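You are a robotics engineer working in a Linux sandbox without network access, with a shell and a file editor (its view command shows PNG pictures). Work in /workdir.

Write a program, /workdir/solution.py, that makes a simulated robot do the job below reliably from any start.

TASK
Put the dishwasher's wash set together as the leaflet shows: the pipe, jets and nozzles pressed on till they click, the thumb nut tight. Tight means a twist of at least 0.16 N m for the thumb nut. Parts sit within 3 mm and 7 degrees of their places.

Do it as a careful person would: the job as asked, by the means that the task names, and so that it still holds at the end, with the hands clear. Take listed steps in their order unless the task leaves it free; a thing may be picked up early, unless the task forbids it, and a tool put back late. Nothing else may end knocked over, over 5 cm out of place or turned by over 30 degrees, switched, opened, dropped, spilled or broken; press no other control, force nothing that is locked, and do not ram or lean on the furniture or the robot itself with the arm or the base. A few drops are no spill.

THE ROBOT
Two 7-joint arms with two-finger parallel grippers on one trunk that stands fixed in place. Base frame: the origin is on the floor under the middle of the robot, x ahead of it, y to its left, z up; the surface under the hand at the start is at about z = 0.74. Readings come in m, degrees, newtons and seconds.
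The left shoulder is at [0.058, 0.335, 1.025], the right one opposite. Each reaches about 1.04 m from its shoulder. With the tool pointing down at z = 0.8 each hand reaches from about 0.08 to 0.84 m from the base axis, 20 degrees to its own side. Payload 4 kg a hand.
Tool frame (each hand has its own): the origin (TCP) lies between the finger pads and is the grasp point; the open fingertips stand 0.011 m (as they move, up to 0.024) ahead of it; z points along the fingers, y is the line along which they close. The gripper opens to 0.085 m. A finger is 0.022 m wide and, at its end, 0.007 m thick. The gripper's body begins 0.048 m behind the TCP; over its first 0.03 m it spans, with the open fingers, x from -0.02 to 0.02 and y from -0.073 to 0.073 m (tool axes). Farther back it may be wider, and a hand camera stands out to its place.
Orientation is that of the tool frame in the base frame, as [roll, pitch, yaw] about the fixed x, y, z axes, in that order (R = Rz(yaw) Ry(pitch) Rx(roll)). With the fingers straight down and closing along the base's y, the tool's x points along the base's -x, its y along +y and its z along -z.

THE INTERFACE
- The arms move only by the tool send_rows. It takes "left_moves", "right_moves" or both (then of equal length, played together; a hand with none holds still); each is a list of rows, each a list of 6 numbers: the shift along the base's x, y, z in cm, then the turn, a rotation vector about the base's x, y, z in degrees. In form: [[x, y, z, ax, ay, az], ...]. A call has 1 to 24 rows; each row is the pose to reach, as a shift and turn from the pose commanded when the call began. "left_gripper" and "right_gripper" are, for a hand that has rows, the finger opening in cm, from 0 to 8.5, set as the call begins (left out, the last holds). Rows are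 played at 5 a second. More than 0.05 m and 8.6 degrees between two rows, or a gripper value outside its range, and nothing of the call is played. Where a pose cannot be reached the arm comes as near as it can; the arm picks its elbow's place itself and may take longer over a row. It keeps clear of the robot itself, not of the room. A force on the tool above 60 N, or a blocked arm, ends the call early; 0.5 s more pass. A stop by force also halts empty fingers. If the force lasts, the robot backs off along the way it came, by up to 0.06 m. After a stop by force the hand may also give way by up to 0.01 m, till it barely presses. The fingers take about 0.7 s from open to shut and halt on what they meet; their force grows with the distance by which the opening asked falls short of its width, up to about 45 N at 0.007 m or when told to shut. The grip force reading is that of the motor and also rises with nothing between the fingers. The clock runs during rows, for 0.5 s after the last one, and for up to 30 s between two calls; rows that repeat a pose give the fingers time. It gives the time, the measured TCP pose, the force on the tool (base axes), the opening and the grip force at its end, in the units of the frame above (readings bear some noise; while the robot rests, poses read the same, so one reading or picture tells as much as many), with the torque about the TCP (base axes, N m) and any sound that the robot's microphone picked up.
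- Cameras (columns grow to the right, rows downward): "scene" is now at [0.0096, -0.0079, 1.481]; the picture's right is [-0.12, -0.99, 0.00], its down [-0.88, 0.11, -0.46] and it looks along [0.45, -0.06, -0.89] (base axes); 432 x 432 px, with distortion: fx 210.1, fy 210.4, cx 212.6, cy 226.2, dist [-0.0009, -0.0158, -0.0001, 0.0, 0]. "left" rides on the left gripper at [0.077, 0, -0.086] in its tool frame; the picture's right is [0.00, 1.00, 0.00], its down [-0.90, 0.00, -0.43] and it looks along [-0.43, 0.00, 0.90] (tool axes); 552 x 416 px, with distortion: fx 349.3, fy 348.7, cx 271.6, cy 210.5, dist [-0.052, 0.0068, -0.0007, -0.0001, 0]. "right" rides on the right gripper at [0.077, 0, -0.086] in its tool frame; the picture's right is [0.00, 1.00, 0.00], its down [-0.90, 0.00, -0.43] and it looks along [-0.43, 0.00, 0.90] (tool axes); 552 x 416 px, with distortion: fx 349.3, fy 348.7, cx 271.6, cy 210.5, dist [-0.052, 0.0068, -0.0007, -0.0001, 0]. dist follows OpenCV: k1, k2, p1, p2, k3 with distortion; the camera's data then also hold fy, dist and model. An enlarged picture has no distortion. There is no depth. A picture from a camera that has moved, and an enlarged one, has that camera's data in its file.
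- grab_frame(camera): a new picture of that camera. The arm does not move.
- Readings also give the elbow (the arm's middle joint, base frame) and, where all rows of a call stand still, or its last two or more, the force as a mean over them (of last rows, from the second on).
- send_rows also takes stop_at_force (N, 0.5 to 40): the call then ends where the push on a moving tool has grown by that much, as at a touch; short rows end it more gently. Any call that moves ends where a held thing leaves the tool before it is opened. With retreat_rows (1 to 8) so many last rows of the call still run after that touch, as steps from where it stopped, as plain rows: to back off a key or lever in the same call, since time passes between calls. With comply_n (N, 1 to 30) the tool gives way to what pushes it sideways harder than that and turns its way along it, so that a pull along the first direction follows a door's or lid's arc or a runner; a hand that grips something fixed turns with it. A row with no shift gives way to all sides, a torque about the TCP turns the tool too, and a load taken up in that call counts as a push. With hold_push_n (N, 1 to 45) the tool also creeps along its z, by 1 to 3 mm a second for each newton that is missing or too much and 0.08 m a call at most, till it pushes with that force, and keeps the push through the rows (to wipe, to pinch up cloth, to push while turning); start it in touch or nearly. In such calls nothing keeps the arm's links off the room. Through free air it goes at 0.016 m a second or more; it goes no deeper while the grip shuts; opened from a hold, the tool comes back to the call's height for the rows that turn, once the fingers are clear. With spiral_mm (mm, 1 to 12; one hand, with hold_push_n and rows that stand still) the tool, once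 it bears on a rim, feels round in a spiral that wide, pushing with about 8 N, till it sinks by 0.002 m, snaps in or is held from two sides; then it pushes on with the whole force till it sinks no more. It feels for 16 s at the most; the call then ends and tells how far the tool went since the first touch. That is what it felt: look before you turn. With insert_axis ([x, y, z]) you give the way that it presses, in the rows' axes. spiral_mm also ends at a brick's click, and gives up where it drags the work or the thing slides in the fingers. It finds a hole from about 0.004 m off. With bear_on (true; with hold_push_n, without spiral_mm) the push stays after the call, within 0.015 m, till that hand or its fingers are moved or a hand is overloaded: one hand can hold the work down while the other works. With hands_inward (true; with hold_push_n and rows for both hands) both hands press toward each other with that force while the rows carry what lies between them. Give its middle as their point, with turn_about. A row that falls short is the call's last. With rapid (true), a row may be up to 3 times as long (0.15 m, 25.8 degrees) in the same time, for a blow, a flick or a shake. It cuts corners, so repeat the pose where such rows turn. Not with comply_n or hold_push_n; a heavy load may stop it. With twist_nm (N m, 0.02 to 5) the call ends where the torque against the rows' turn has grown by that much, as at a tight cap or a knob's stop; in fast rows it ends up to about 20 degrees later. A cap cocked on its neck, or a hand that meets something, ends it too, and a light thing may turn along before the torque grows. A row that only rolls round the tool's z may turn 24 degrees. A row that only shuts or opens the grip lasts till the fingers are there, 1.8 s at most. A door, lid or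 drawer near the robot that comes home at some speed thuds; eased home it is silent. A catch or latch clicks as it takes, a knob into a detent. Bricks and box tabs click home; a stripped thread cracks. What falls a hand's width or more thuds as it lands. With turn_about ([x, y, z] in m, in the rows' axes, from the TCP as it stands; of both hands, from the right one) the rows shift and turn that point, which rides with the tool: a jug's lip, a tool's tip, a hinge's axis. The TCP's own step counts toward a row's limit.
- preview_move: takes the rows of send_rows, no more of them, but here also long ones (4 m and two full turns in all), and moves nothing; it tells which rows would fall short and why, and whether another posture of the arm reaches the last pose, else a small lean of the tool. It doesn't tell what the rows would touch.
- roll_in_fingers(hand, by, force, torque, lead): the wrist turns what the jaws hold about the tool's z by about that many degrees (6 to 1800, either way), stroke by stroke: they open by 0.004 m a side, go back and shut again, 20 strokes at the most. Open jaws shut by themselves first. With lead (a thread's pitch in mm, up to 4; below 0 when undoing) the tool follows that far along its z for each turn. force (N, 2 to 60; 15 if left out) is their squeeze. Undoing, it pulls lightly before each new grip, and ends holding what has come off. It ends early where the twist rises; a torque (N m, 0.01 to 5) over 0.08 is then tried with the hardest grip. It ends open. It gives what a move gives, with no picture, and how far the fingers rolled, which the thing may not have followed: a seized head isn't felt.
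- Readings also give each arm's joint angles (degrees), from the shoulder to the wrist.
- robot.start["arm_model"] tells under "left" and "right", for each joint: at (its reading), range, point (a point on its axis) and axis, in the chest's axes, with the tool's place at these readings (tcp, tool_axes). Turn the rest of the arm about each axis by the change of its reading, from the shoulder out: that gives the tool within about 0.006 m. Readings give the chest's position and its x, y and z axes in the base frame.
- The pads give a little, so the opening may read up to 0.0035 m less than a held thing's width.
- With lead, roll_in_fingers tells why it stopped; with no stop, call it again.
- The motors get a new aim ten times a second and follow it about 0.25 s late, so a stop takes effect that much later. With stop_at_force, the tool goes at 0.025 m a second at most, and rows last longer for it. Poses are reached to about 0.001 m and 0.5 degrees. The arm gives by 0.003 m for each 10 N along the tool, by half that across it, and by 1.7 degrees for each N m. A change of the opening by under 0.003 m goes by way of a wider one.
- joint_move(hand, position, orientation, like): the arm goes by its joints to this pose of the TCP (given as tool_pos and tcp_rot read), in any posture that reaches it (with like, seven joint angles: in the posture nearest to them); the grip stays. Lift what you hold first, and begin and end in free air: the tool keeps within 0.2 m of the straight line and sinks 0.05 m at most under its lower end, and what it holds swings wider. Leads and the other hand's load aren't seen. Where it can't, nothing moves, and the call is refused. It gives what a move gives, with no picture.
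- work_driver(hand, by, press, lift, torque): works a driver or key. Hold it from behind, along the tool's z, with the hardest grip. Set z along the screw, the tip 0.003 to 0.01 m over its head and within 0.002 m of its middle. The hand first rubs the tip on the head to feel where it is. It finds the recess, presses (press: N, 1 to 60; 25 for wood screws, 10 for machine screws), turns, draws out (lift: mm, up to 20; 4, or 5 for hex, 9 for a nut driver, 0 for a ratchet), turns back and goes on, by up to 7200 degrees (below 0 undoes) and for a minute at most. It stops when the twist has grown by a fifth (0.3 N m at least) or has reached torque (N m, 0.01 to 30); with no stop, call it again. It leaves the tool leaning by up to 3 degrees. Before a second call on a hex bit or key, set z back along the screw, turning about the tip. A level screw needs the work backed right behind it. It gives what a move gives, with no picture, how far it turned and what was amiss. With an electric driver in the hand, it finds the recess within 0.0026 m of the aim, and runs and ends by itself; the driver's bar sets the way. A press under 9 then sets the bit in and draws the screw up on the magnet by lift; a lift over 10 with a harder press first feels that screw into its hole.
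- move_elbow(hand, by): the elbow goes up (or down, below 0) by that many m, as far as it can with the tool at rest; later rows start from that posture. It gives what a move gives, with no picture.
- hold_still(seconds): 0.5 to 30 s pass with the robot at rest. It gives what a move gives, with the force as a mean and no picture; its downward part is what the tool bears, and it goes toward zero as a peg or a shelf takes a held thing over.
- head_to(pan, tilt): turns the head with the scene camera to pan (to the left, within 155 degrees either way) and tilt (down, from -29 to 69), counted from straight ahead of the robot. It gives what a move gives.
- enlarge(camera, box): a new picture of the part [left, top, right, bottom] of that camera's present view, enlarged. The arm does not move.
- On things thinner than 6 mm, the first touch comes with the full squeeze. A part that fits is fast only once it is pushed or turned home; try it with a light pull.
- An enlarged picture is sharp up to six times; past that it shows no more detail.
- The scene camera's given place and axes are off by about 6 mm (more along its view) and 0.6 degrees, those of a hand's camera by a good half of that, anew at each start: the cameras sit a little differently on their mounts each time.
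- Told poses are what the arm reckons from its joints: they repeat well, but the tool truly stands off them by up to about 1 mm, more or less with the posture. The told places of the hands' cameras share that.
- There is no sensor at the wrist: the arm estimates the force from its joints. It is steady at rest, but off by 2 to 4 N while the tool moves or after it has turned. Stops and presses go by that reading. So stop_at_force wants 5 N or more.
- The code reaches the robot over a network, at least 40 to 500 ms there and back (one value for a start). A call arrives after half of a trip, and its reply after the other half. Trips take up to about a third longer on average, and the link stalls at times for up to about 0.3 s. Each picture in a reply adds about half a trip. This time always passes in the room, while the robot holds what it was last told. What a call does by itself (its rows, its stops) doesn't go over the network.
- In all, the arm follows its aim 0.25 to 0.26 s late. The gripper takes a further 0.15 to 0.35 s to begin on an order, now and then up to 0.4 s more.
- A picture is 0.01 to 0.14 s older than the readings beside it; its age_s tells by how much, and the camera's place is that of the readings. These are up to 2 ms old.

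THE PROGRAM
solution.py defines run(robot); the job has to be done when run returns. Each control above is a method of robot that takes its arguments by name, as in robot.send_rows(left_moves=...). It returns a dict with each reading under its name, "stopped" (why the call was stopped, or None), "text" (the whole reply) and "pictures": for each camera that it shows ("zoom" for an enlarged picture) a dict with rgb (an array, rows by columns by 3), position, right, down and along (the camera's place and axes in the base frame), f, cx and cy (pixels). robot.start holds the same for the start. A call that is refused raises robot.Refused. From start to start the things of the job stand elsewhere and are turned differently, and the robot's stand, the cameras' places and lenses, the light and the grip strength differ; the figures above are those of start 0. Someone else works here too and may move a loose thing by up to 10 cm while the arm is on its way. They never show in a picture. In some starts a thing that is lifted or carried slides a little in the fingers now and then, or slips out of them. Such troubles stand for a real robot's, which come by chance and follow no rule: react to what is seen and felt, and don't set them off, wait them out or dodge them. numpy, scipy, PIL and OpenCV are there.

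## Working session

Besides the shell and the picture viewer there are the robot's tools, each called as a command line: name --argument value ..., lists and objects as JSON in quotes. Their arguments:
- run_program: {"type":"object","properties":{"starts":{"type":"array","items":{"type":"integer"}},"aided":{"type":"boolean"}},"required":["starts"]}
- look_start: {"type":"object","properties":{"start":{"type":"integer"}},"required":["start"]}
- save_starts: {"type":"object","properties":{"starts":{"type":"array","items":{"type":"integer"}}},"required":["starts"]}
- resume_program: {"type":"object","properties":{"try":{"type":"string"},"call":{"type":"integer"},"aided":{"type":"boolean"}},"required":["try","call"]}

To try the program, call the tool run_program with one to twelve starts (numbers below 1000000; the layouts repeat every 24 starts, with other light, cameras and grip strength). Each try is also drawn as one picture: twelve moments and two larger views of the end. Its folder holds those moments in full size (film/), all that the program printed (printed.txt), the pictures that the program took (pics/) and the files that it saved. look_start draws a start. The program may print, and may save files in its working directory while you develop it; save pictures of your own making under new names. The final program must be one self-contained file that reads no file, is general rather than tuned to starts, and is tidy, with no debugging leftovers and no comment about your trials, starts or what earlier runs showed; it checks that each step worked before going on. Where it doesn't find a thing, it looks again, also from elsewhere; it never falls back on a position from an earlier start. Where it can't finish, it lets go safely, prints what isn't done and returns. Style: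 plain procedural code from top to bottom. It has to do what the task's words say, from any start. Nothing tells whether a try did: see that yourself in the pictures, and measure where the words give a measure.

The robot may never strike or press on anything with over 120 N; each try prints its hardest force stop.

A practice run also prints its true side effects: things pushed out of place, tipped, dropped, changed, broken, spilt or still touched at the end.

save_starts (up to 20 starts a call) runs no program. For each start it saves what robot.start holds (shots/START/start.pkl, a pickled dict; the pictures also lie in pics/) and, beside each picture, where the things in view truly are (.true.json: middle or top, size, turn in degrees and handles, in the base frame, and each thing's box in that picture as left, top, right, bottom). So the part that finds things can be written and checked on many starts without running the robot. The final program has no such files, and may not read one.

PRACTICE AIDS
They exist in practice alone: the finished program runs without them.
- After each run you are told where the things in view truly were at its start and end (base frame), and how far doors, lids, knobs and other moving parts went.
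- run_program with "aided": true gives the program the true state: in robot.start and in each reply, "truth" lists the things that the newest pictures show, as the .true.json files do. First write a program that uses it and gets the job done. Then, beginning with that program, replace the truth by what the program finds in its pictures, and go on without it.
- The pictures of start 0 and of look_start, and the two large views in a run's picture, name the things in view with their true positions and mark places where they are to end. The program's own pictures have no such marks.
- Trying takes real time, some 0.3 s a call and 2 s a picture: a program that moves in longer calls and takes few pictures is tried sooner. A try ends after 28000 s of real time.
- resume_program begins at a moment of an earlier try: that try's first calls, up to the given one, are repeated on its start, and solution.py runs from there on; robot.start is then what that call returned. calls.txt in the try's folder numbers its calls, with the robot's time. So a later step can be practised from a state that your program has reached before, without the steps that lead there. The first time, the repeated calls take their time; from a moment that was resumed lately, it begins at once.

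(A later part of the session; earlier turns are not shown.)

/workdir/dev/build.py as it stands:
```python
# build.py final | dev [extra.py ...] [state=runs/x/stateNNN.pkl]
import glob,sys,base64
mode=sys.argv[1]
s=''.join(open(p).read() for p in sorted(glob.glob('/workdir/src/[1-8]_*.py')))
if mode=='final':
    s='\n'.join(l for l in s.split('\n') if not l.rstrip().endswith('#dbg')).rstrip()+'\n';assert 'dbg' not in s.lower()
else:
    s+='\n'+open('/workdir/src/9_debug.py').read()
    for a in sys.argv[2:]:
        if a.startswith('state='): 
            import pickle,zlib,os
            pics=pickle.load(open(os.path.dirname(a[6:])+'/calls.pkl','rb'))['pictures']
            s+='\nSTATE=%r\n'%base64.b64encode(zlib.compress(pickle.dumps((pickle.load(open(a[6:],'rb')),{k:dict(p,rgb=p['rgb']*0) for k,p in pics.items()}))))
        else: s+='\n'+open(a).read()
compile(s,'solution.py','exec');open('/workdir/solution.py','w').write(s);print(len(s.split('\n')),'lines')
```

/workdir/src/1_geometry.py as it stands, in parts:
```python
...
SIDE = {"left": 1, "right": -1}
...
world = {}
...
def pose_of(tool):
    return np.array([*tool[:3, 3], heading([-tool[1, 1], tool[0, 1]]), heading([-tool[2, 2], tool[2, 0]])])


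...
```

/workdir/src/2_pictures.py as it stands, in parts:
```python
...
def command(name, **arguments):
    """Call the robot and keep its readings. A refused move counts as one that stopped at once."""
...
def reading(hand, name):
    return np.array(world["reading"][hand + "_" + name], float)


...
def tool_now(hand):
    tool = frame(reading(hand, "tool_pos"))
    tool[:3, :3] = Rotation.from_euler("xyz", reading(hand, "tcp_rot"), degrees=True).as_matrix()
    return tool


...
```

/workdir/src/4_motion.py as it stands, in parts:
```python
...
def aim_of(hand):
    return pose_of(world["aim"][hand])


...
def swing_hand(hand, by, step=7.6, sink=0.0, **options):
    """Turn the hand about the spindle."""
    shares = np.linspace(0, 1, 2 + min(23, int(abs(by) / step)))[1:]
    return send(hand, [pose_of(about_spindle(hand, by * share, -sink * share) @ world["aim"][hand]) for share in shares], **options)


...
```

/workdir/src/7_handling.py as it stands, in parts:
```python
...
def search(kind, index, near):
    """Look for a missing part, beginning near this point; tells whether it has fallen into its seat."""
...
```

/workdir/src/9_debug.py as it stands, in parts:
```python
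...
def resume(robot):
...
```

run_program --starts '[72,73,74,75,76,77,78,79,80,81,82,83]'

```text
start 72: the program ran to its end; ended at 889 s after 359 calls; force stops 0; side effects: none; picture: runs/025_start72/film.png
truly, at the start (base frame, m): sump plate middle [0.498, -0.111, 0.844], turned -90.0 degrees; filter basket middle [0.679, -0.126, 0.768], turned -176.0 degrees; filter basket middle [0.487, -0.365, 0.768], turned -169.0 degrees; bearing ring middle [0.679, 0.341, 0.745], turned 35.0 degrees; wash arm middle [0.482, 0.126, 0.752], turned 4.0 degrees; spacer middle [0.624, 0.229, 0.752], turned -45.0 degrees; rinse arm middle [0.327, -0.196, 0.75], turned -83.0 degrees; overflow pipe middle [0.568, -0.559, 0.771], turned -72.0 degrees; wash jet middle [0.576, 0.314, 0.748], turned 61.0 degrees; wash jet middle [0.366, 0.289, 0.748], turned -11.0 degrees; wash jet middle [0.635, 0.053, 0.748], turned 53.0 degrees; wash jet middle [0.417, 0.223, 0.748], turned 112.0 degrees; rinse nozzle middle [0.715, -0.289, 0.748], turned 48.0 degrees; rinse nozzle middle [0.549, -0.462, 0.748], turned 30.0 degrees; rinse nozzle middle [0.406, -0.448, 0.748], turned 10.0 degrees; rinse nozzle middle [0.544, -0.306, 0.748], turned 75.0 degrees
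truly, at the end (base frame, m): sump plate middle [0.498, -0.111, 0.844], turned -90.0 degrees; filter basket middle [0.457, -0.002, 0.782], turned -90.0 degrees; filter basket middle [0.457, -0.221, 0.782], turned -90.0 degrees; wash arm middle [0.518, -0.111, 0.88], turned -89.0 degrees; spacer middle [0.517, -0.111, 0.904], turned -75.0 degrees; rinse arm middle [0.517, -0.111, 0.926], turned 180.0 degrees; overflow pipe middle [0.44, -0.111, 0.821], turned 19.0 degrees; wash jet middle [0.516, 0.014, 0.893], turned 17.0 degrees; wash jet middle [0.519, -0.236, 0.893], turned -55.0 degrees; wash jet middle [0.517, -0.046, 0.893], turned -7.0 degrees; wash jet middle [0.518, -0.176, 0.893], turned 67.0 degrees; rinse nozzle middle [0.459, -0.111, 0.939], turned 150.0 degrees; thumb nut middle [0.518, -0.111, 0.943], turned 91.0 degrees
The wash set is assembled.

start 73: the program ran to its end; ended at 710 s after 361 calls; force stops 0; side effects: none; picture: runs/025_start73/film.png
truly, at the start (base frame, m): sump plate middle [0.463, 0.462, 0.844], turned 165.0 degrees; filter basket middle [0.424, 0.727, 0.768], turned 148.0 degrees; filter basket middle [0.427, 0.244, 0.768], turned 135.0 degrees; bearing ring middle [0.549, 0.755, 0.745], turned -40.0 degrees; wash arm middle [0.374, 0.644, 0.752], turned 3.0 degrees; rinse arm middle [0.39, 0.157, 0.75], turned -178.0 degrees; overflow pipe middle [0.493, -0.006, 0.771], turned -8.0 degrees; wash jet middle [0.469, 0.857, 0.748], turned 8.0 degrees; wash jet middle [0.233, 0.425, 0.748], turned -106.0 degrees; wash jet middle [0.239, 0.794, 0.748], turned -143.0 degrees; wash jet middle [0.235, 0.574, 0.748], turned -80.0 degrees; rinse nozzle middle [0.61, 0.291, 0.748], turned -52.0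 degrees; rinse nozzle middle [0.602, 0.24, 0.748], turned 122.0 degrees; rinse nozzle middle [0.354, 0.282, 0.748], turned 141.0 degrees; rinse nozzle middle [0.46, -0.096, 0.748], turned -15.0 degrees; thumb nut middle [0.302, 0.021, 0.748], turned 62.0 degrees
truly, at the end (base frame, m): sump plate middle [0.463, 0.462, 0.844], turned 165.0 degrees; filter basket middle [0.367, 0.528, 0.782], turned 165.0 degrees; filter basket middle [0.58, 0.471, 0.782], turned 166.0 degrees; wash arm middle [0.458, 0.442, 0.88], turned -15.0 degrees; spacer middle [0.458, 0.443, 0.904], turned 97.0 degrees; rinse arm middle [0.459, 0.442, 0.926], turned -105.0 degrees; overflow pipe middle [0.478, 0.518, 0.821], turned 67.0 degrees; wash jet middle [0.579, 0.41, 0.893], turned -38.0 degrees; wash jet middle [0.521, 0.425, 0.893], turned -106.0 degrees; wash jet middle [0.338, 0.475, 0.893], turned 172.0 degrees; wash jet middle [0.396, 0.459, 0.893], turned -110.0 degrees; rinse nozzle middle [0.444, 0.386, 0.939], turned -67.0 degrees; rinse nozzle middle [0.487, 0.55, 0.939], turned 153.0 degrees; rinse nozzle middle [0.473, 0.498, 0.939], turned 142.0 degrees; rinse nozzle middle [0.43, 0.334, 0.939], turned 30.0 degrees; thumb nut middle [0.458, 0.442, 0.943], turned 128.0 degrees
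The wash set is assembled.

start 74: the program ran to its end; ended at 739 s after 358 calls; force stops 0; side effects: none; picture: runs/025_start74/film.png
truly, at the start (base frame, m): sump plate middle [0.46, -0.003, 0.844], turned -87.0 degrees; filter basket middle [0.63, 0.434, 0.768], turned 162.0 degrees; filter basket middle [0.653, -0.13, 0.768], turned 136.0 degrees; bearing ring middle [0.413, 0.381, 0.745], turned -108.0 degrees; wash arm middle [0.489, 0.293, 0.752], turned -175.0 degrees; spacer middle [0.689, 0.244, 0.752], turned 84.0 degrees; rinse arm middle [0.525, -0.269, 0.75], turned -1.0 degrees; overflow pipe middle [0.425, -0.498, 0.771], turned -38.0 degrees; wash jet middle [0.608, 0.092, 0.748], turned 81.0 degrees; wash jet middle [0.477, 0.522, 0.748], turned 134.0 degrees; wash jet middle [0.511, 0.231, 0.748], turned -97.0 degrees; wash jet middle [0.341, 0.211, 0.748], turned 0.0 degrees; rinse nozzle middle [0.549, -0.432, 0.748], turned -37.0 degrees; rinse nozzle middle [0.599, -0.361, 0.748], turned 159.0 degrees; rinse nozzle middle [0.384, -0.429, 0.748], turned -97.0 degrees; thumb nut middle [0.697, -0.297, 0.748], turned 97.0 degrees
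truly, at the end (base frame, m): sump plate middle [0.46, -0.003, 0.844], turned -87.0 degrees; filter basket middle [0.425, -0.115, 0.782], turned 93.0 degrees; filter basket middle [0.414, 0.104, 0.782], turned -87.0 degrees; wash arm middle [0.48, -0.003, 0.88], turned 92.0 degrees; spacer middle [0.48, -0.003, 0.904], turned 62.0 degrees; rinse arm middle [0.48, -0.002, 0.926], turned 3.0 degrees; overflow pipe middle [0.402, -0.006, 0.821], turned 10.0 degrees; wash jet middle [0.477, 0.062, 0.893], turned 23.0 degrees; wash jet middle [0.485, -0.128, 0.893], turned 61.0 degrees; wash jet middle [0.482, -0.068, 0.893], turned -125.0 degrees; wash jet middle [0.475, 0.122, 0.893], turned 4.0 degrees; rinse nozzle middle [0.538, 0.0, 0.939], turned -165.0 degrees; rinse nozzle middle [0.368, -0.008, 0.939], turned -35.0 degrees; thumb nut middle [0.48, -0.002, 0.943], turned 129.0 degrees
The wash set is assembled.

start 75: the program ran to its end; ended at 969 s after 536 calls; force stops 0; side effects: none; picture: runs/025_start75/film.png
truly, at the start (base frame, m): sump plate middle [0.698, 0.031, 0.844], turned -88.0 degrees; filter basket middle [0.499, 0.074, 0.768], turned -87.0 degrees; filter basket middle [0.54, -0.317, 0.768], turned -159.0 degrees; bearing ring middle [0.676, 0.452, 0.745], turned -150.0 degrees; wash arm middle [0.635, 0.322, 0.752], turned 6.0 degrees; spacer middle [0.646, 0.548, 0.752], turned 171.0 degrees; rinse arm middle [0.549, -0.186, 0.75], turned 4.0 degrees; overflow pipe middle [0.858, -0.182, 0.771], turned -130.0 degrees; wash jet middle [0.507, 0.443, 0.748], turned -166.0 degrees; wash jet middle [0.393, 0.148, 0.748], turned -124.0 degrees; wash jet middle [0.603, 0.452, 0.748], turned 110.0 degrees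; wash jet middle [0.623, 0.231, 0.748], turned 148.0 degrees; rinse nozzle middle [0.484, -0.079, 0.748], turned -17.0 degrees; rinse nozzle middle [0.364, -0.297, 0.748], turned 152.0 degrees; rinse nozzle middle [0.627, -0.356, 0.748], turned 139.0 degrees; rinse nozzle middle [0.499, -0.389, 0.748], turned 52.0 degrees
truly, at the end (base frame, m): sump plate middle [0.698, 0.031, 0.844], turned -88.0 degrees; filter basket middle [0.654, 0.139, 0.782], turned -87.0 degrees; filter basket middle [0.662, -0.081, 0.782], turned -88.0 degrees; wash arm middle [0.718, 0.031, 0.88], turned -88.0 degrees; spacer middle [0.718, 0.032, 0.904], turned 175.0 degrees; rinse arm middle [0.718, 0.032, 0.926], turned 2.0 degrees; overflow pipe middle [0.64, 0.028, 0.821], turned -113.0 degrees; wash jet middle [0.723, -0.094, 0.893], turned -134.0 degrees; wash jet middle [0.721, -0.034, 0.893], turned 178.0 degrees; wash jet middle [0.712, 0.156, 0.893], turned 83.0 degrees; wash jet middle [0.715, 0.096, 0.893], turned -179.0 degrees; rinse nozzle middle [0.66, 0.029, 0.939], turned 11.0 degrees; rinse nozzle middle [0.606, 0.027, 0.939], turned -128.0 degrees; rinse nozzle middle [0.776, 0.034, 0.939], turned 113.0 degrees; rinse nozzle middle [0.83, 0.036, 0.939], turned 2.0 degrees; thumb nut middle [0.718, 0.031, 0.943], turned -175.0 degrees
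The wash set is assembled.

start 76: the program ran to its end; ended at 1004 s after 463 calls; force stops 0; side effects: none; picture: runs/025_start76/film.png
truly, at the start (base frame, m): sump plate middle [0.42, -0.054, 0.844], turned -90.0 degrees; filter basket middle [0.618, 0.087, 0.768], turned 39.0 degrees; filter basket middle [0.608, -0.159, 0.768], turned -106.0 degrees; bearing ring middle [0.388, 0.327, 0.745], turned -59.0 degrees; wash arm middle [0.517, 0.305, 0.752], turned -96.0 degrees; spacer middle [0.299, 0.209, 0.752], turned -80.0 degrees; rinse arm middle [0.774, -0.276, 0.75], turned 158.0 degrees; overflow pipe middle [0.406, -0.476, 0.771], turned 27.0 degrees; wash jet middle [0.313, 0.155, 0.748], turned 8.0 degrees; wash jet middle [0.296, 0.322, 0.748], turned -15.0 degrees; wash jet middle [0.435, 0.265, 0.748], turned -55.0 degrees; wash jet middle [0.422, 0.172, 0.748], turned 117.0 degrees; rinse nozzle middle [0.415, -0.354, 0.748], turned 84.0 degrees; rinse nozzle middle [0.291, -0.501, 0.748], turned 54.0 degrees; rinse nozzle middle [0.335, -0.248, 0.748], turned -31.0 degrees; rinse nozzle middle [0.3, -0.3, 0.748], turned 39.0 degrees
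truly, at the end (base frame, m): sump plate middle [0.42, -0.054, 0.844], turned -90.0 degrees; filter basket middle [0.379, 0.056, 0.782], turned -89.0 degrees; filter basket middle [0.38, -0.165, 0.782], turned -89.0 degrees; wash arm middle [0.44, -0.054, 0.88], turned -89.0 degrees; spacer middle [0.439, -0.054, 0.904], turned -66.0 degrees; rinse arm middle [0.44, -0.054, 0.926], turned -180.0 degrees; overflow pipe middle [0.362, -0.054, 0.821], turned 103.0 degrees; wash jet middle [0.441, -0.119, 0.893], turned -2.0 degrees; wash jet middle [0.442, -0.179, 0.893], turned 45.0 degrees; wash jet middle [0.438, 0.071, 0.893], turned -82.0 degrees; wash jet middle [0.439, 0.011, 0.893], turned 119.0 degrees; rinse nozzle middle [0.498, -0.053, 0.939], turned 144.0 degrees; rinse nozzle middle [0.328, -0.054, 0.939], turned 54.0 degrees; thumb nut middle [0.44, -0.054, 0.943], turned -132.0 degrees
The wash set is assembled.

start 77: the program ran to its end; ended at 957 s after 429 calls; force stops 0; side effects: none; picture: runs/025_start77/film.png
truly, at the start (base frame, m): sump plate middle [0.455, -0.106, 0.844], turned 80.0 degrees; filter basket middle [0.668, 0.022, 0.768], turned 132.0 degrees; filter basket middle [0.834, -0.232, 0.768], turned 153.0 degrees; bearing ring middle [0.583, 0.252, 0.745], turned -94.0 degrees; wash arm middle [0.509, 0.147, 0.752], turned 0.0 degrees; spacer middle [0.743, 0.191, 0.752], turned 39.0 degrees; rinse arm middle [0.477, -0.343, 0.75], turned -8.0 degrees; overflow pipe middle [0.393, -0.572, 0.771], turned 56.0 degrees; wash jet middle [0.679, 0.273, 0.748], turned -45.0 degrees; wash jet middle [0.465, 0.243, 0.748], turned -25.0 degrees; wash jet middle [0.399, 0.264, 0.748], turned 147.0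 degrees; wash jet middle [0.444, 0.307, 0.748], turned -139.0 degrees; rinse nozzle middle [0.484, -0.425, 0.748], turned 84.0 degrees; rinse nozzle middle [0.46, -0.56, 0.748], turned -122.0 degrees; rinse nozzle middle [0.659, -0.232, 0.748], turned -155.0 degrees; rinse nozzle middle [0.319, -0.414, 0.748], turned -161.0 degrees
truly, at the end (base frame, m): sump plate middle [0.455, -0.106, 0.844], turned 80.0 degrees; filter basket middle [0.477, -0.221, 0.782], turned 80.0 degrees; filter basket middle [0.513, -0.005, 0.782], turned -100.0 degrees; wash arm middle [0.435, -0.102, 0.88], turned -100.0 degrees; spacer middle [0.435, -0.103, 0.904], turned 1.0 degrees; rinse arm middle [0.435, -0.103, 0.926], turned -10.0 degrees; overflow pipe middle [0.512, -0.116, 0.821], turned 91.0 degrees; wash jet middle [0.457, 0.021, 0.893], turned -12.0 degrees; wash jet middle [0.424, -0.166, 0.893], turned -65.0 degrees; wash jet middle [0.446, -0.038, 0.893], turned 6.0 degrees; wash jet middle [0.414, -0.225, 0.893], turned -163.0 degrees; rinse nozzle middle [0.325, -0.084, 0.939], turned -56.0 degrees; rinse nozzle middle [0.378, -0.093, 0.939], turned -121.0 degrees; thumb nut middle [0.435, -0.102, 0.943], turned -153.0 degrees
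The wash set is assembled.

start 78: the program ran to its end; ended at 812 s after 374 calls; force stops 0; side effects: none; picture: runs/025_start78/film.png
truly, at the start (base frame, m): sump plate middle [0.588, -0.107, 0.844], turned -90.0 degrees; filter basket middle [0.667, 0.3, 0.768], turned 56.0 degrees; filter basket middle [0.727, -0.551, 0.768], turned -113.0 degrees; bearing ring middle [0.619, 0.402, 0.745], turned 50.0 degrees; wash arm middle [0.716, 0.124, 0.752], turned -10.0 degrees; spacer middle [0.466, 0.205, 0.752], turned -172.0 degrees; rinse arm middle [0.548, -0.32, 0.75], turned -178.0 degrees; overflow pipe middle [0.669, -0.429, 0.771], turned 40.0 degrees; wash jet middle [0.83, 0.291, 0.748], turned -172.0 degrees; wash jet middle [0.824, 0.218, 0.748], turned -137.0 degrees; wash jet middle [0.74, 0.211, 0.748], turned -127.0 degrees; rinse nozzle middle [0.757, -0.215, 0.748], turned -146.0 degrees; rinse nozzle middle [0.424, -0.037, 0.748], turned -109.0 degrees; rinse nozzle middle [0.587, -0.377, 0.748], turned -116.0 degrees; rinse nozzle middle [0.744, -0.328, 0.748], turned 46.0 degrees; thumb nut middle [0.427, -0.377, 0.748], turned -114.0 degrees
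truly, at the end (base frame, m): sump plate middle [0.588, -0.107, 0.844], turned -90.0 degrees; filter basket middle [0.548, 0.003, 0.782], turned -90.0 degrees; filter basket middle [0.549, -0.217, 0.782], turned -90.0 degrees; wash arm middle [0.608, -0.107, 0.88], turned -89.0 degrees; spacer middle [0.608, -0.107, 0.904], turned 158.0 degrees; rinse arm middle [0.608, -0.107, 0.926], turned -180.0 degrees; overflow pipe middle [0.53, -0.108, 0.821], turned 101.0 degrees; wash jet middle [0.607, 0.018, 0.893], turned 114.0 degrees; wash jet middle [0.61, -0.232, 0.893], turned -104.0 degrees; wash jet middle [0.609, -0.172, 0.893], turned 178.0 degrees; wash jet middle [0.608, -0.042, 0.893], turned -141.0 degrees; rinse nozzle middle [0.666, -0.107, 0.939], turned -132.0 degrees; rinse nozzle middle [0.55, -0.108, 0.939], turned -124.0 degrees; rinse nozzle middle [0.496, -0.108, 0.939], turned -85.0 degrees; thumb nut middle [0.608, -0.107, 0.943], turned -83.0 degrees
The wash set is assembled.

start 79: the program ran to its end; ended at 793 s after 386 calls; force stops 0; side effects: none; picture: runs/025_start79/film.png
truly, at the start (base frame, m): sump plate middle [0.441, -0.019, 0.844], turned -90.0 degrees; filter basket middle [0.594, 0.422, 0.768], turned -96.0 degrees; filter basket middle [0.409, -0.407, 0.768], turned 109.0 degrees; bearing ring middle [0.458, 0.489, 0.745], turned -140.0 degrees; wash arm middle [0.62, 0.236, 0.752], turned 9.0 degrees; spacer middle [0.739, 0.06, 0.752], turned 149.0 degrees; rinse arm middle [0.702, -0.319, 0.75], turned -71.0 degrees; overflow pipe middle [0.576, -0.515, 0.771], turned 83.0 degrees; wash jet middle [0.396, 0.289, 0.748], turned 33.0 degrees; wash jet middle [0.689, 0.013, 0.748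], turned 89.0 degrees; wash jet middle [0.33, 0.212, 0.748], turned 144.0 degrees; wash jet middle [0.609, 0.062, 0.748], turned -84.0 degrees; rinse nozzle middle [0.49, -0.292, 0.748], turned -17.0 degrees; rinse nozzle middle [0.589, -0.259, 0.748], turned 155.0 degrees; rinse nozzle middle [0.553, -0.376, 0.748], turned 27.0 degrees; rinse nozzle middle [0.666, -0.138, 0.748], turned -79.0 degrees
truly, at the end (base frame, m): sump plate middle [0.441, -0.019, 0.844], turned -90.0 degrees; filter basket middle [0.401, 0.091, 0.782], turned 90.0 degrees; filter basket middle [0.4, -0.129, 0.782], turned -90.0 degrees; wash arm middle [0.461, -0.02, 0.88], turned -91.0 degrees; spacer middle [0.461, -0.019, 0.904], turned 120.0 degrees; rinse arm middle [0.461, -0.02, 0.926], turned -1.0 degrees; overflow pipe middle [0.383, -0.019, 0.821], turned 128.0 degrees; wash jet middle [0.459, -0.145, 0.893], turned -13.0 degrees; wash jet middle [0.46, -0.085, 0.893], turned 59.0 degrees; wash jet middle [0.463, 0.105, 0.893], turned 128.0 degrees; wash jet middle [0.462, 0.045, 0.893], turned -100.0 degrees; rinse nozzle middle [0.403, -0.019, 0.939], turned 12.0 degrees; rinse nozzle middle [0.349, -0.018, 0.939], turned -143.0 degrees; rinse nozzle middle [0.573, -0.021, 0.939], turned 63.0 degrees; rinse nozzle middle [0.519, -0.02, 0.939], turned -80.0 degrees; thumb nut middle [0.461, -0.019, 0.943], turned 144.0 degrees
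The wash set is assembled.

start 80: the program ran to its end; ended at 988 s after 490 calls; force stops 0; side effects: none; picture: runs/025_start80/film.png
truly, at the start (base frame, m): sump plate middle [0.54, 0.16, 0.844], turned -90.0 degrees; filter basket middle [0.618, 0.455, 0.768], turned 105.0 degrees; filter basket middle [0.748, 0.152, 0.768], turned 75.0 degrees; bearing ring middle [0.675, 0.267, 0.745], turned -67.0 degrees; wash arm middle [0.393, 0.468, 0.752], turned 89.0 degrees; spacer middle [0.536, 0.462, 0.752], turned 141.0 degrees; rinse arm middle [0.612, -0.061, 0.75], turned -8.0 degrees; overflow pipe middle [0.43, -0.077, 0.771], turned 152.0 degrees; wash jet middle [0.587, 0.625, 0.748], turned 128.0 degrees; wash jet middle [0.68, 0.147, 0.748], turned 104.0 degrees; wash jet middle [0.564, 0.359, 0.748], turned -109.0 degrees; wash jet middle [0.677, 0.377, 0.748], turned -1.0 degrees; rinse nozzle middle [0.779, 0.086, 0.748], turned 94.0 degrees; rinse nozzle middle [0.483, -0.328, 0.748], turned -161.0 degrees; rinse nozzle middle [0.399, -0.269, 0.748], turned -67.0 degrees; rinse nozzle middle [0.822, -0.146, 0.748], turned -25.0 degrees
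truly, at the end (base frame, m): sump plate middle [0.54, 0.16, 0.844], turned -90.0 degrees; filter basket middle [0.499, 0.269, 0.782], turned 90.0 degrees; filter basket middle [0.5, 0.051, 0.782], turned 90.0 degrees; wash arm middle [0.56, 0.16, 0.88], turned 90.0 degrees; spacer middle [0.56, 0.16, 0.904], turned 111.0 degrees; rinse arm middle [0.56, 0.16, 0.926], turned 0.0 degrees; overflow pipe middle [0.482, 0.16, 0.821], turned 152.0 degrees; wash jet middle [0.56, 0.285, 0.893], turned 97.0 degrees; wash jet middle [0.56, 0.225, 0.893], turned 164.0 degrees; wash jet middle [0.56, 0.035, 0.893], turned -63.0 degrees; wash jet middle [0.56, 0.095, 0.893], turned -2.0 degrees; rinse nozzle middle [0.502, 0.16, 0.939], turned 94.0 degrees; rinse nozzle middle [0.448, 0.16, 0.939], turned -108.0 degrees; rinse nozzle middle [0.672, 0.16, 0.939], turned -2.0 degrees; rinse nozzle middle [0.618, 0.159, 0.939], turned 5.0 degrees; thumb nut middle [0.56, 0.16, 0.943], turned 105.0 degrees
The wash set is assembled.

start 81: the program ran to its end; ended at 883 s after 394 calls; force stops 0; side effects: none; picture: runs/025_start81/film.png
truly, at the start (base frame, m): sump plate middle [0.568, 0.029, 0.844], turned -89.0 degrees; filter basket middle [0.776, 0.348, 0.768], turned -174.0 degrees; filter basket middle [0.858, -0.355, 0.768], turned 68.0 degrees; bearing ring middle [0.745, 0.175, 0.745], turned 165.0 degrees; wash arm middle [0.6, 0.24, 0.752], turned 0.0 degrees; spacer middle [0.66, 0.316, 0.752], turned 48.0 degrees; rinse arm middle [0.722, -0.061, 0.75], turned -96.0 degrees; overflow pipe middle [0.605, -0.18, 0.771], turned 158.0 degrees; wash jet middle [0.501, 0.338, 0.748], turned 175.0 degrees; wash jet middle [0.471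, 0.292, 0.748], turned -10.0 degrees; wash jet middle [0.563, 0.322, 0.748], turned -31.0 degrees; wash jet middle [0.427, 0.152, 0.748], turned 179.0 degrees; rinse nozzle middle [0.541, -0.202, 0.748], turned -21.0 degrees; rinse nozzle middle [0.443, -0.091, 0.748], turned 33.0 degrees; rinse nozzle middle [0.515, -0.247, 0.748], turned -46.0 degrees; rinse nozzle middle [0.543, -0.33, 0.748], turned -70.0 degrees
truly, at the end (base frame, m): sump plate middle [0.568, 0.029, 0.844], turned -89.0 degrees; filter basket middle [0.526, 0.139, 0.782], turned 90.0 degrees; filter basket middle [0.53, -0.082, 0.782], turned 91.0 degrees; wash arm middle [0.588, 0.029, 0.88], turned -89.0 degrees; spacer middle [0.588, 0.029, 0.904], turned 20.0 degrees; rinse arm middle [0.588, 0.029, 0.926], turned -178.0 degrees; overflow pipe middle [0.51, 0.027, 0.821], turned -156.0 degrees; wash jet middle [0.59, -0.036, 0.893], turned -9.0 degrees; wash jet middle [0.587, 0.094, 0.893], turned -121.0 degrees; rinse nozzle middle [0.646, 0.031, 0.939], turned 27.0 degrees; rinse nozzle middle [0.476, 0.026, 0.939], turned -10.0 degrees; rinse nozzle middle [0.7, 0.033, 0.939], turned -114.0 degrees; thumb nut middle [0.588, 0.029, 0.943], turned 72.0 degrees
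The wash set is assembled.

start 82: the program ran to its end; ended at 1172 s after 487 calls; force stops 0; side effects: none; picture: runs/025_start82/film.png
truly, at the start (base frame, m): sump plate middle [0.485, -0.452, 0.844], turned 49.0 degrees; filter basket middle [0.641, -0.539, 0.768], turned 38.0 degrees; filter basket middle [0.126, -0.861, 0.768], turned -74.0 degrees; bearing ring middle [0.851, -0.28, 0.745], turned -53.0 degrees; wash arm middle [0.669, -0.315, 0.752], turned -40.0 degrees; spacer middle [0.949, -0.266, 0.752], turned -40.0 degrees; rinse arm middle [0.449, -0.7, 0.75], turned -136.0 degrees; wash jet middle [0.823, -0.101, 0.748], turned -90.0 degrees; wash jet middle [0.686, -0.196, 0.748], turned -130.0 degrees; wash jet middle [0.656, -0.124, 0.748], turned 113.0 degrees; wash jet middle [0.751, -0.309, 0.748], turned -88.0 degrees; rinse nozzle middle [0.368, -0.653, 0.748], turned -121.0 degrees; rinse nozzle middle [0.473, -0.739, 0.748], turned -90.0 degrees; rinse nozzle middle [0.32, -0.433, 0.748], turned 139.0 degrees; thumb nut middle [0.314, -0.605, 0.748], turned -30.0 degrees
truly, at the end (base frame, m): sump plate middle [0.485, -0.452, 0.844], turned 49.0 degrees; filter basket middle [0.442, -0.561, 0.782], turned 50.0 degrees; filter basket middle [0.587, -0.395, 0.782], turned 49.0 degrees; wash arm middle [0.47, -0.439, 0.88], turned 49.0 degrees; spacer middle [0.47, -0.439, 0.904], turned 8.0 degrees; rinse arm middle [0.47, -0.439, 0.926], turned 140.0 degrees; overflow pipe middle [0.529, -0.49, 0.821], turned 66.0 degrees; wash jet middle [0.553, -0.345, 0.893], turned -71.0 degrees; wash jet middle [0.513, -0.39, 0.893], turned -141.0 degrees; wash jet middle [0.427, -0.488, 0.893], turned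 -99.0 degrees; rinse nozzle middle [0.426, -0.401, 0.939], turned -28.0 degrees; rinse nozzle middle [0.385, -0.366, 0.939], turned 164.0 degrees; rinse nozzle middle [0.514, -0.476, 0.939], turned 114.0 degrees; thumb nut middle [0.47, -0.439, 0.943], turned 4.0 degrees
The wash set is assembled.

start 83: the program ran to its end; ended at 773 s after 354 calls; force stops 0; side effects: none; picture: runs/025_start83/film.png
truly, at the start (base frame, m): sump plate middle [0.591, 0.398, 0.844], turned 159.0 degrees; filter basket middle [0.634, 0.801, 0.768], turned 43.0 degrees; filter basket middle [0.77, 0.021, 0.768], turned 150.0 degrees; bearing ring middle [0.491, 0.85, 0.745], turned -177.0 degrees; wash arm middle [0.523, 0.6, 0.752], turned -4.0 degrees; spacer middle [0.479, 0.734, 0.752], turned 135.0 degrees; rinse arm middle [0.522, 0.089, 0.75], turned -11.0 degrees; overflow pipe middle [0.665, -0.116, 0.771], turned 61.0 degrees; wash jet middle [0.411, 0.763, 0.748], turned 152.0 degrees; wash jet middle [0.39, 0.693, 0.748], turned 50.0 degrees; wash jet middle [0.646, 0.727, 0.748], turned -74.0 degrees; wash jet middle [0.75, 0.657, 0.748], turned -62.0 degrees; rinse nozzle middle [0.427, 0.013, 0.748], turned 72.0 degrees; rinse nozzle middle [0.629, 0.19, 0.748], turned -80.0 degrees; rinse nozzle middle [0.604, -0.047, 0.748], turned 147.0 degrees; thumb nut middle [0.823, 0.178, 0.748], turned 57.0 degrees
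truly, at the end (base frame, m): sump plate middle [0.591, 0.398, 0.844], turned 159.0 degrees; filter basket middle [0.503, 0.475, 0.782], turned -21.0 degrees; filter basket middle [0.708, 0.396, 0.782], turned 159.0 degrees; wash arm middle [0.584, 0.379, 0.88], turned -21.0 degrees; spacer middle [0.584, 0.379, 0.904], turned 101.0 degrees; rinse arm middle [0.584, 0.379, 0.926], turned 69.0 degrees; overflow pipe middle [0.612, 0.452, 0.821], turned 40.0 degrees; wash jet middle [0.468, 0.424, 0.893], turned 116.0 degrees; wash jet middle [0.524, 0.403, 0.893], turned 14.0 degrees; wash jet middle [0.701, 0.334, 0.893], turned -111.0 degrees; wash jet middle [0.645, 0.356, 0.893], turned -97.0 degrees; rinse nozzle middle [0.605, 0.433, 0.939], turned -163.0 degrees; rinse nozzle middle [0.624, 0.483, 0.939], turned 126.0 degrees; rinse nozzle middle [0.563, 0.325, 0.94], turned -72.0 degrees; rinse nozzle middle [0.544, 0.274, 0.939], turned 168.0 degrees; thumb nut middle [0.584, 0.379, 0.943], turned 78.0 degrees
The wash set is assembled.
```

```bash
cd /workdir && cat > dev/events.py <<'E'
import glob,re,sys,collections
for f in [f for a in sys.argv[1:] for f in sorted(glob.glob(f'/workdir/runs/{a}*/log.txt'))]:
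    step='';out=[];last=''
    def add(s):
        t=step+':'+s
        if out and out[-1][0]==t: out[-1][1]+=1
        else: out.append([t,1])
    for l in open(f):
        if '=====' in l: step=re.sub(r"[(),' ]",'',l.split('=====')[1].strip()); step=step[:3]+step[-1]
        n=l.split()[0]
        if 'left the tool' in l: add('SLIP@'+n)
        elif 'DROPPED' in l: add('drop@'+n)
        elif 'SEARCH' in l: add('search')
        elif 'INSPECTED' in l: add('insp%s'%l.split()[-1][1:4])
        elif 'RECOVER' in l or 'REFUSED' in l: add(l.split()[2]+'@'+n)
        elif 'out of reach' in l: add('REACH@'+n)
        elif ' plan ' in l and 'seat' not in l: add(l.split()[4])
        elif 'spiral_mm' in l: add('spiral')
        elif ' pushed ' in l and step[:3] in('jet','noz','pip') and 'snap' not in l and 'click' not in l: add('miss')
        elif "stopped in row" in l and ("{}" in l or "force': 12}" in l): add('BUMP@'+n)
        elif ' gripped ' in l and float(l.split(')')[1].split()[0])<1: add('empty')
        elif ' seated ' in l and float(l.split()[-1])<.68: add('unseen@'+n)
        elif ' stud ' in l and float(l.split()[-1])<.7: add('nostud')
        elif ' NUT ' in l: add(l.split('NUT ')[1].strip().replace(' ','/'))
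        if 'heard' in l and (s:=re.search(r'heard: ([a-z]+)',l)[1]) not in('snap',) and 'left the tool' not in l: add(s+'@'+n)
    print(f.split('/')[3][4:],' '.join(t+('x%d'%c if c>1 else '') for t,c in out))
E
python dev/events.py 025; grep "twist_nm" runs/025_start7[28]/log.txt | grep stopped | cut -c1-230 | sed 's/.*log.txt://'
```

```text
start72 noz3:miss tign:True/-7
start73 spa0:search spa0:insp tign:True/-7
start74 spa0:empty spa0:search tign:True/-7
start75 bas1:empty bas1:search spa0:search noz0:miss noz1:miss noz1:unseen@249 noz2:missx2 noz3:missx3 noz3:nostudx2 noz3:miss noz3:nostudx2 noz3:missx4 noz3:unseen@352 tign:True/-6.41
start76 :REACH@29 jet3:REACH@144 jet3:REACH@145 spa0:REACH@164 spa0:REACH@165 rin0:SLIP@187 rin0:drop@187 rin0:search noz3:REACH@259 noz3:REACH@271 noz3:SLIP@282 noz3:drop@282 noz3:search noz3:insp.96 noz3:relay noz3:REACH@313 noz3:REACH@324 noz3:REACH@335 noz3:REACH@346 tign:True/-7
start77 was0:BUMP@92 was0:search was0:spiral jet1:SLIP@131 jet1:drop@131 jet1:search jet3:SLIP@174 jet3:drop@174 jet3:search jet3:insp.95 jet3:relayx2 jet3:insp.97 jet3:relay tign:True/-7
start78 jet2:nostud jet3:nostud rin0:drag rin0:empty rin0:search rin0:insp.69 rin0:drag tign:True/-7
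start79 noz1:miss noz2:missx4 noz3:miss tign:True/-6.8
start80 bas1:insp.77 was0:spiral jet0:SLIP@127 jet0:drop@127 jet0:search jet0:insp.99 jet3:relayx2 jet3:insp.99 jet3:relay noz0:miss noz0:nostudx2 noz0:missx2 noz2:empty noz2:search noz3:missx3 noz3:nostud tign:True/-6.73
start81 bas0:empty bas0:search was0:drag noz2:miss noz3:miss noz3:nostud noz3:miss noz3:nostud tign:True/-6.88
start82 bas0:search bas1:searchx2 bas1:insp.74 noz3:missx4 tign:True/-7
start83 noz3:miss tign:True/-7
294 720    >  {'twist_nm': 0.35} [517.8 -110.8 968.6 y35 t0] F (-0.1 2.1 -1.8) T (-0.1 -0.19 0.13) gap 26.8 stopped in row 18 (right hand): the torque grew by the amount asked; the commanded pose is now th
308 759    >  {'twist_nm': 0.35} [517.6 -110.7 967.2 y90 t0] F (0.2 2.6 -0.7) T (-0.01 -0.1 0.18) gap 26.8 stopped in row 10 (right hand): the torque grew by the amount asked; the commanded pose is now the
322 803    >  {'twist_nm': 0.35} [518.1 -111.4 965.6 y-7 t0] F (-0.1 4.1 -1.8) T (-0.29 0 0.34) gap 26.8 stopped in row 23 (right hand): the torque grew by the amount asked; the commanded pose is now the m
342 858    >  {'twist_nm': 0.35} [517.9 -111.3 964.5 y-16 t0] F (0.5 5.2 -0.8) T (-0.67 0.19 -0.17) gap 26.8 stopped in row 24 (right hand): the torque grew by the amount asked; the commanded pose is now t
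343 860    >  {'twist_nm': 0.35} [517.8 -111.3 964.5 y-19 t0] F (0.5 -0.4 1.2) T (0.12 -0.05 0.11) gap 26.8 stopped in row 4 (right hand): the torque grew by the amount asked; the commanded pose is now the
344 862    >  {'twist_nm': 0.35} [517.8 -111.3 964.5 y-22 t0] F (0.4 -1 -0.6) T (0.18 0.03 0.1) gap 26.8 stopped in row 4 (right hand): the torque grew by the amount asked; the commanded pose is now the me
357 785    >  {'twist_nm': 0.35} [608.1 -106.9 965.4 y-26 t-0] F (-0.6 1.1 3.8) T (-0.29 -0.73 -0.3) gap 28.4 stopped in row 24 (right hand): the torque grew by the amount asked; the commanded pose is now 
358 786    >  {'twist_nm': 0.35} [608.2 -106.9 965.4 y-26 t-0] F (0.1 0.5 -0.6) T (0.12 0 -0.12) gap 28.4 stopped in row 3 (right hand): the torque grew by the amount asked; the commanded pose is now the m
359 787    >  {'twist_nm': 0.35} [608.2 -106.9 965.4 y-26 t-0] F (-0.4 -0.1 0.1) T (0.16 -0.05 0.23) gap 28.4 stopped in row 2 (right hand): the torque grew by the amount asked; the commanded pose is now t
```

```bash
cd /workdir && for r in runs/025_start*; do echo ${r: -2}: $(sed -n '/===== tighten/,/NUT/p' $r/log.txt | grep "twist_nm" | tail -4 | sed -E 's/^([0-9]+) .* (y-?[0-9]+) t.* gap ([0-9.]+)( stopped in row ([0-9]+))?.*/\1 \2 g\3 s\5 |/') $(sed -n '/===== tighten/,/NUT/p' $r/log.txt | grep "strokes" | sed -E 's/.* (y-?[0-9]+ t-?[0-9]+)\] ([0-9]+)/first \1 sweep \2/') $(sed -n '/===== tighten/,/NUT/p' $r/log.txt | grep "seated" | tail -3 | awk '{print $7}'); done; ls runs/025_start78/state* | tail -3
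cat > dev/x_nut.py <<'E'
def run(robot):
    resume(robot)
    world["aim"] = {hand: tool_now(hand) for hand in SIDE}
    hand = min(SIDE, key=lambda h: reading(h, "finger_gap"))
    def show(tag, r):
        r2 = command("grab_frame", camera=hand)
        nut = [t for t in r2["truth"] if "nut" in t["name"]]
        r3 = command("hold_still", seconds=1)
        print(tag, "aim %.1f yaw %.1f gap %.1f Tz %.2f" % (aim_of(hand)[3], pose_of(tool_now(hand))[3], reading(hand, "finger_gap") * 1000, reading(hand, "torque")[2]), [{k: v for k, v in t.items() if "turn" in k} for t in nut], r.get("heard"))
    show("start", {})
    for by in STEPS_:
        show(by, swing_hand(hand, -by, 2))
STEPS_ = [2, 2, 3, 3, 5, 5, 10, 10, 20, 30]
E
python dev/build.py dev dev/x_nut.py state=$(ls runs/025_start78/state* | tail -3 | head -1)
```

```text
72: 336 y-25 g26.8 s | 342 y-16 g26.8 s24 | 343 y-19 g26.8 s4 | 344 y-22 g26.8 s4 | first y155 t0 sweep 180 -5.9 -6.4 -7.2
73: 330 y-64 g26.9 s | 336 y104 g27.2 s3 | 337 y104 g27.2 s3 | 338 y104 g27.2 s3 | first y115 t0 sweep 180 -6.7 -7.4 -7.4
74: 335 y-12 g26.7 s | 341 y151 g26.7 s3 | 342 y150 g26.7 s3 | 343 y150 g27.2 s3 | first y168 t0 sweep 180 -6.4 -7.1 -7.0
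75: 505 y-63 g26.8 s | 511 y-59 g26.8 s12 | 512 y-64 g26.8 s7 | 513 y-64 g26.8 s3 | first y27 t36 sweep 90 -5.9 -5.8 -6.4
76: 448 y-9 g26.9 s | 454 y157 g27.2 s3 | 455 y157 g27.2 s3 | 456 y149 g28.5 s | first y170 t0 sweep 180 -6.5 -7.2 -7.5
77: 398 y-15 g28.8 s | 404 y-12 g28.8 s24 | 405 y-13 g28.8 s3 | 406 y-14 g28.8 s3 | first y165 t0 sweep 180 -5.8 -6.6 -7.0
78: 351 y-30 g28.1 s | 357 y-26 g28.4 s24 | 358 y-26 g28.4 s3 | 359 y-26 g28.4 s2 | first y150 t0 sweep 180 -6.1 -6.7 -7.3
79: 353 y-11 g26.9 s | 359 y-11 g26.9 s | 365 y-10 g26.9 s | 371 y158 g28.1 s3 | first y169 t0 sweep 180 -6.8 -7.3 -6.8
80: 459 y-94 g26.8 s | 465 y80 g27.3 s3 | 466 y80 g27.3 s3 | 467 y80 g27.3 s3 | first y85 t0 sweep 180 -6.0 -6.6 -6.7
81: 363 y6 g26.8 s | 369 y-177 g26.8 s2 | 370 y-177 g27.2 s3 | 371 y-177 g27.2 s3 | first y-174 t0 sweep 180 -7.1 -7.8 -6.9
82: 472 y-61 g26.9 s | 478 y116 g26.9 s2 | 479 y115 g26.9 s3 | 480 y115 g26.9 s3 | first y119 t0 sweep 180 -6.4 -7.3 -7.4
83: 323 y-71 g26.7 s | 329 y98 g27.3 s3 | 330 y98 g27.3 s3 | 331 y98 g27.3 s2 | first y109 t0 sweep 180 -6.8 -7.6 -7.8
runs/025_start78/state286.pkl
runs/025_start78/state363.pkl
runs/025_start78/state374.pkl
2181 lines
```

resume_program --try "025_start78" --call 359 --aided true

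```text
start 78: the program ran to its end; ended at 826 s after 32 calls; force stops 0; side effects: lv nut is still touched; picture: runs/026_start78/film.png
truly, at the start (base frame, m): sump plate middle [0.588, -0.107, 0.844], turned -90.0 degrees; filter basket middle [0.667, 0.3, 0.768], turned 56.0 degrees; filter basket middle [0.727, -0.551, 0.768], turned -113.0 degrees; bearing ring middle [0.619, 0.402, 0.745], turned 50.0 degrees; wash arm middle [0.716, 0.124, 0.752], turned -10.0 degrees; spacer middle [0.466, 0.205, 0.752], turned -172.0 degrees; rinse arm middle [0.548, -0.32, 0.75], turned -178.0 degrees; overflow pipe middle [0.669, -0.429, 0.771], turned 40.0 degrees; wash jet middle [0.83, 0.291, 0.748], turned -172.0 degrees; wash jet middle [0.824, 0.218, 0.748], turned -137.0 degrees; wash jet middle [0.74, 0.211, 0.748], turned -127.0 degrees; rinse nozzle middle [0.757, -0.215, 0.748], turned -146.0 degrees; rinse nozzle middle [0.424, -0.037, 0.748], turned -109.0 degrees; rinse nozzle middle [0.587, -0.377, 0.748], turned -116.0 degrees; rinse nozzle middle [0.744, -0.328, 0.748], turned 46.0 degrees; thumb nut middle [0.427, -0.377, 0.748], turned -114.0 degrees
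truly, at the end (base frame, m): sump plate middle [0.588, -0.107, 0.844], turned -90.0 degrees; filter basket middle [0.548, 0.003, 0.782], turned -90.0 degrees; filter basket middle [0.549, -0.217, 0.782], turned -90.0 degrees; bearing ring middle [0.609, -0.107, 0.863], turned 73.0 degrees; wash arm middle [0.608, -0.107, 0.88], turned -89.0 degrees; spacer middle [0.609, -0.107, 0.904], turned 157.0 degrees; rinse arm middle [0.609, -0.107, 0.926], turned 178.0 degrees; overflow pipe middle [0.53, -0.108, 0.821], turned 101.0 degrees; wash jet middle [0.607, 0.018, 0.893], turned 114.0 degrees; wash jet middle [0.609, -0.172, 0.893], turned 178.0 degrees; wash jet middle [0.608, -0.042, 0.893], turned -141.0 degrees; rinse nozzle middle [0.667, -0.109, 0.939], turned -134.0 degrees; rinse nozzle middle [0.551, -0.105, 0.939], turned -127.0 degrees; rinse nozzle middle [0.497, -0.103, 0.939], turned -88.0 degrees; rinse nozzle middle [0.721, -0.111, 0.939], turned 59.0 degrees; thumb nut middle [0.608, -0.107, 0.943], turned -83.0 degrees
start aim -25.8 yaw -25.8 gap 28.4 Tz 0.26 [{}] None
2 aim -27.8 yaw -27.0 gap 28.4 Tz 0.89 [{}] None
2 aim -29.8 yaw -29.0 gap 28.4 Tz 0.61 [{}] None
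3 aim -32.8 yaw -31.9 gap 28.7 Tz 0.68 [{}] None
3 aim -35.8 yaw -35.1 gap 28.7 Tz 0.79 [{}] None
5 aim -40.8 yaw -40.2 gap 28.7 Tz 0.32 [{}] None
5 aim -45.8 yaw -45.3 gap 28.7 Tz 0.35 [{}] None
10 aim -55.8 yaw -55.9 gap 27.7 Tz 0.01 [{}] None
10 aim -65.8 yaw -64.3 gap 27.1 Tz 1.01 [{}] None
20 aim -85.8 yaw -85.4 gap 28.7 Tz 0.36 [{}] None
30 aim -115.8 yaw -114.7 gap 28.1 Tz 0.75 [{}] None
```

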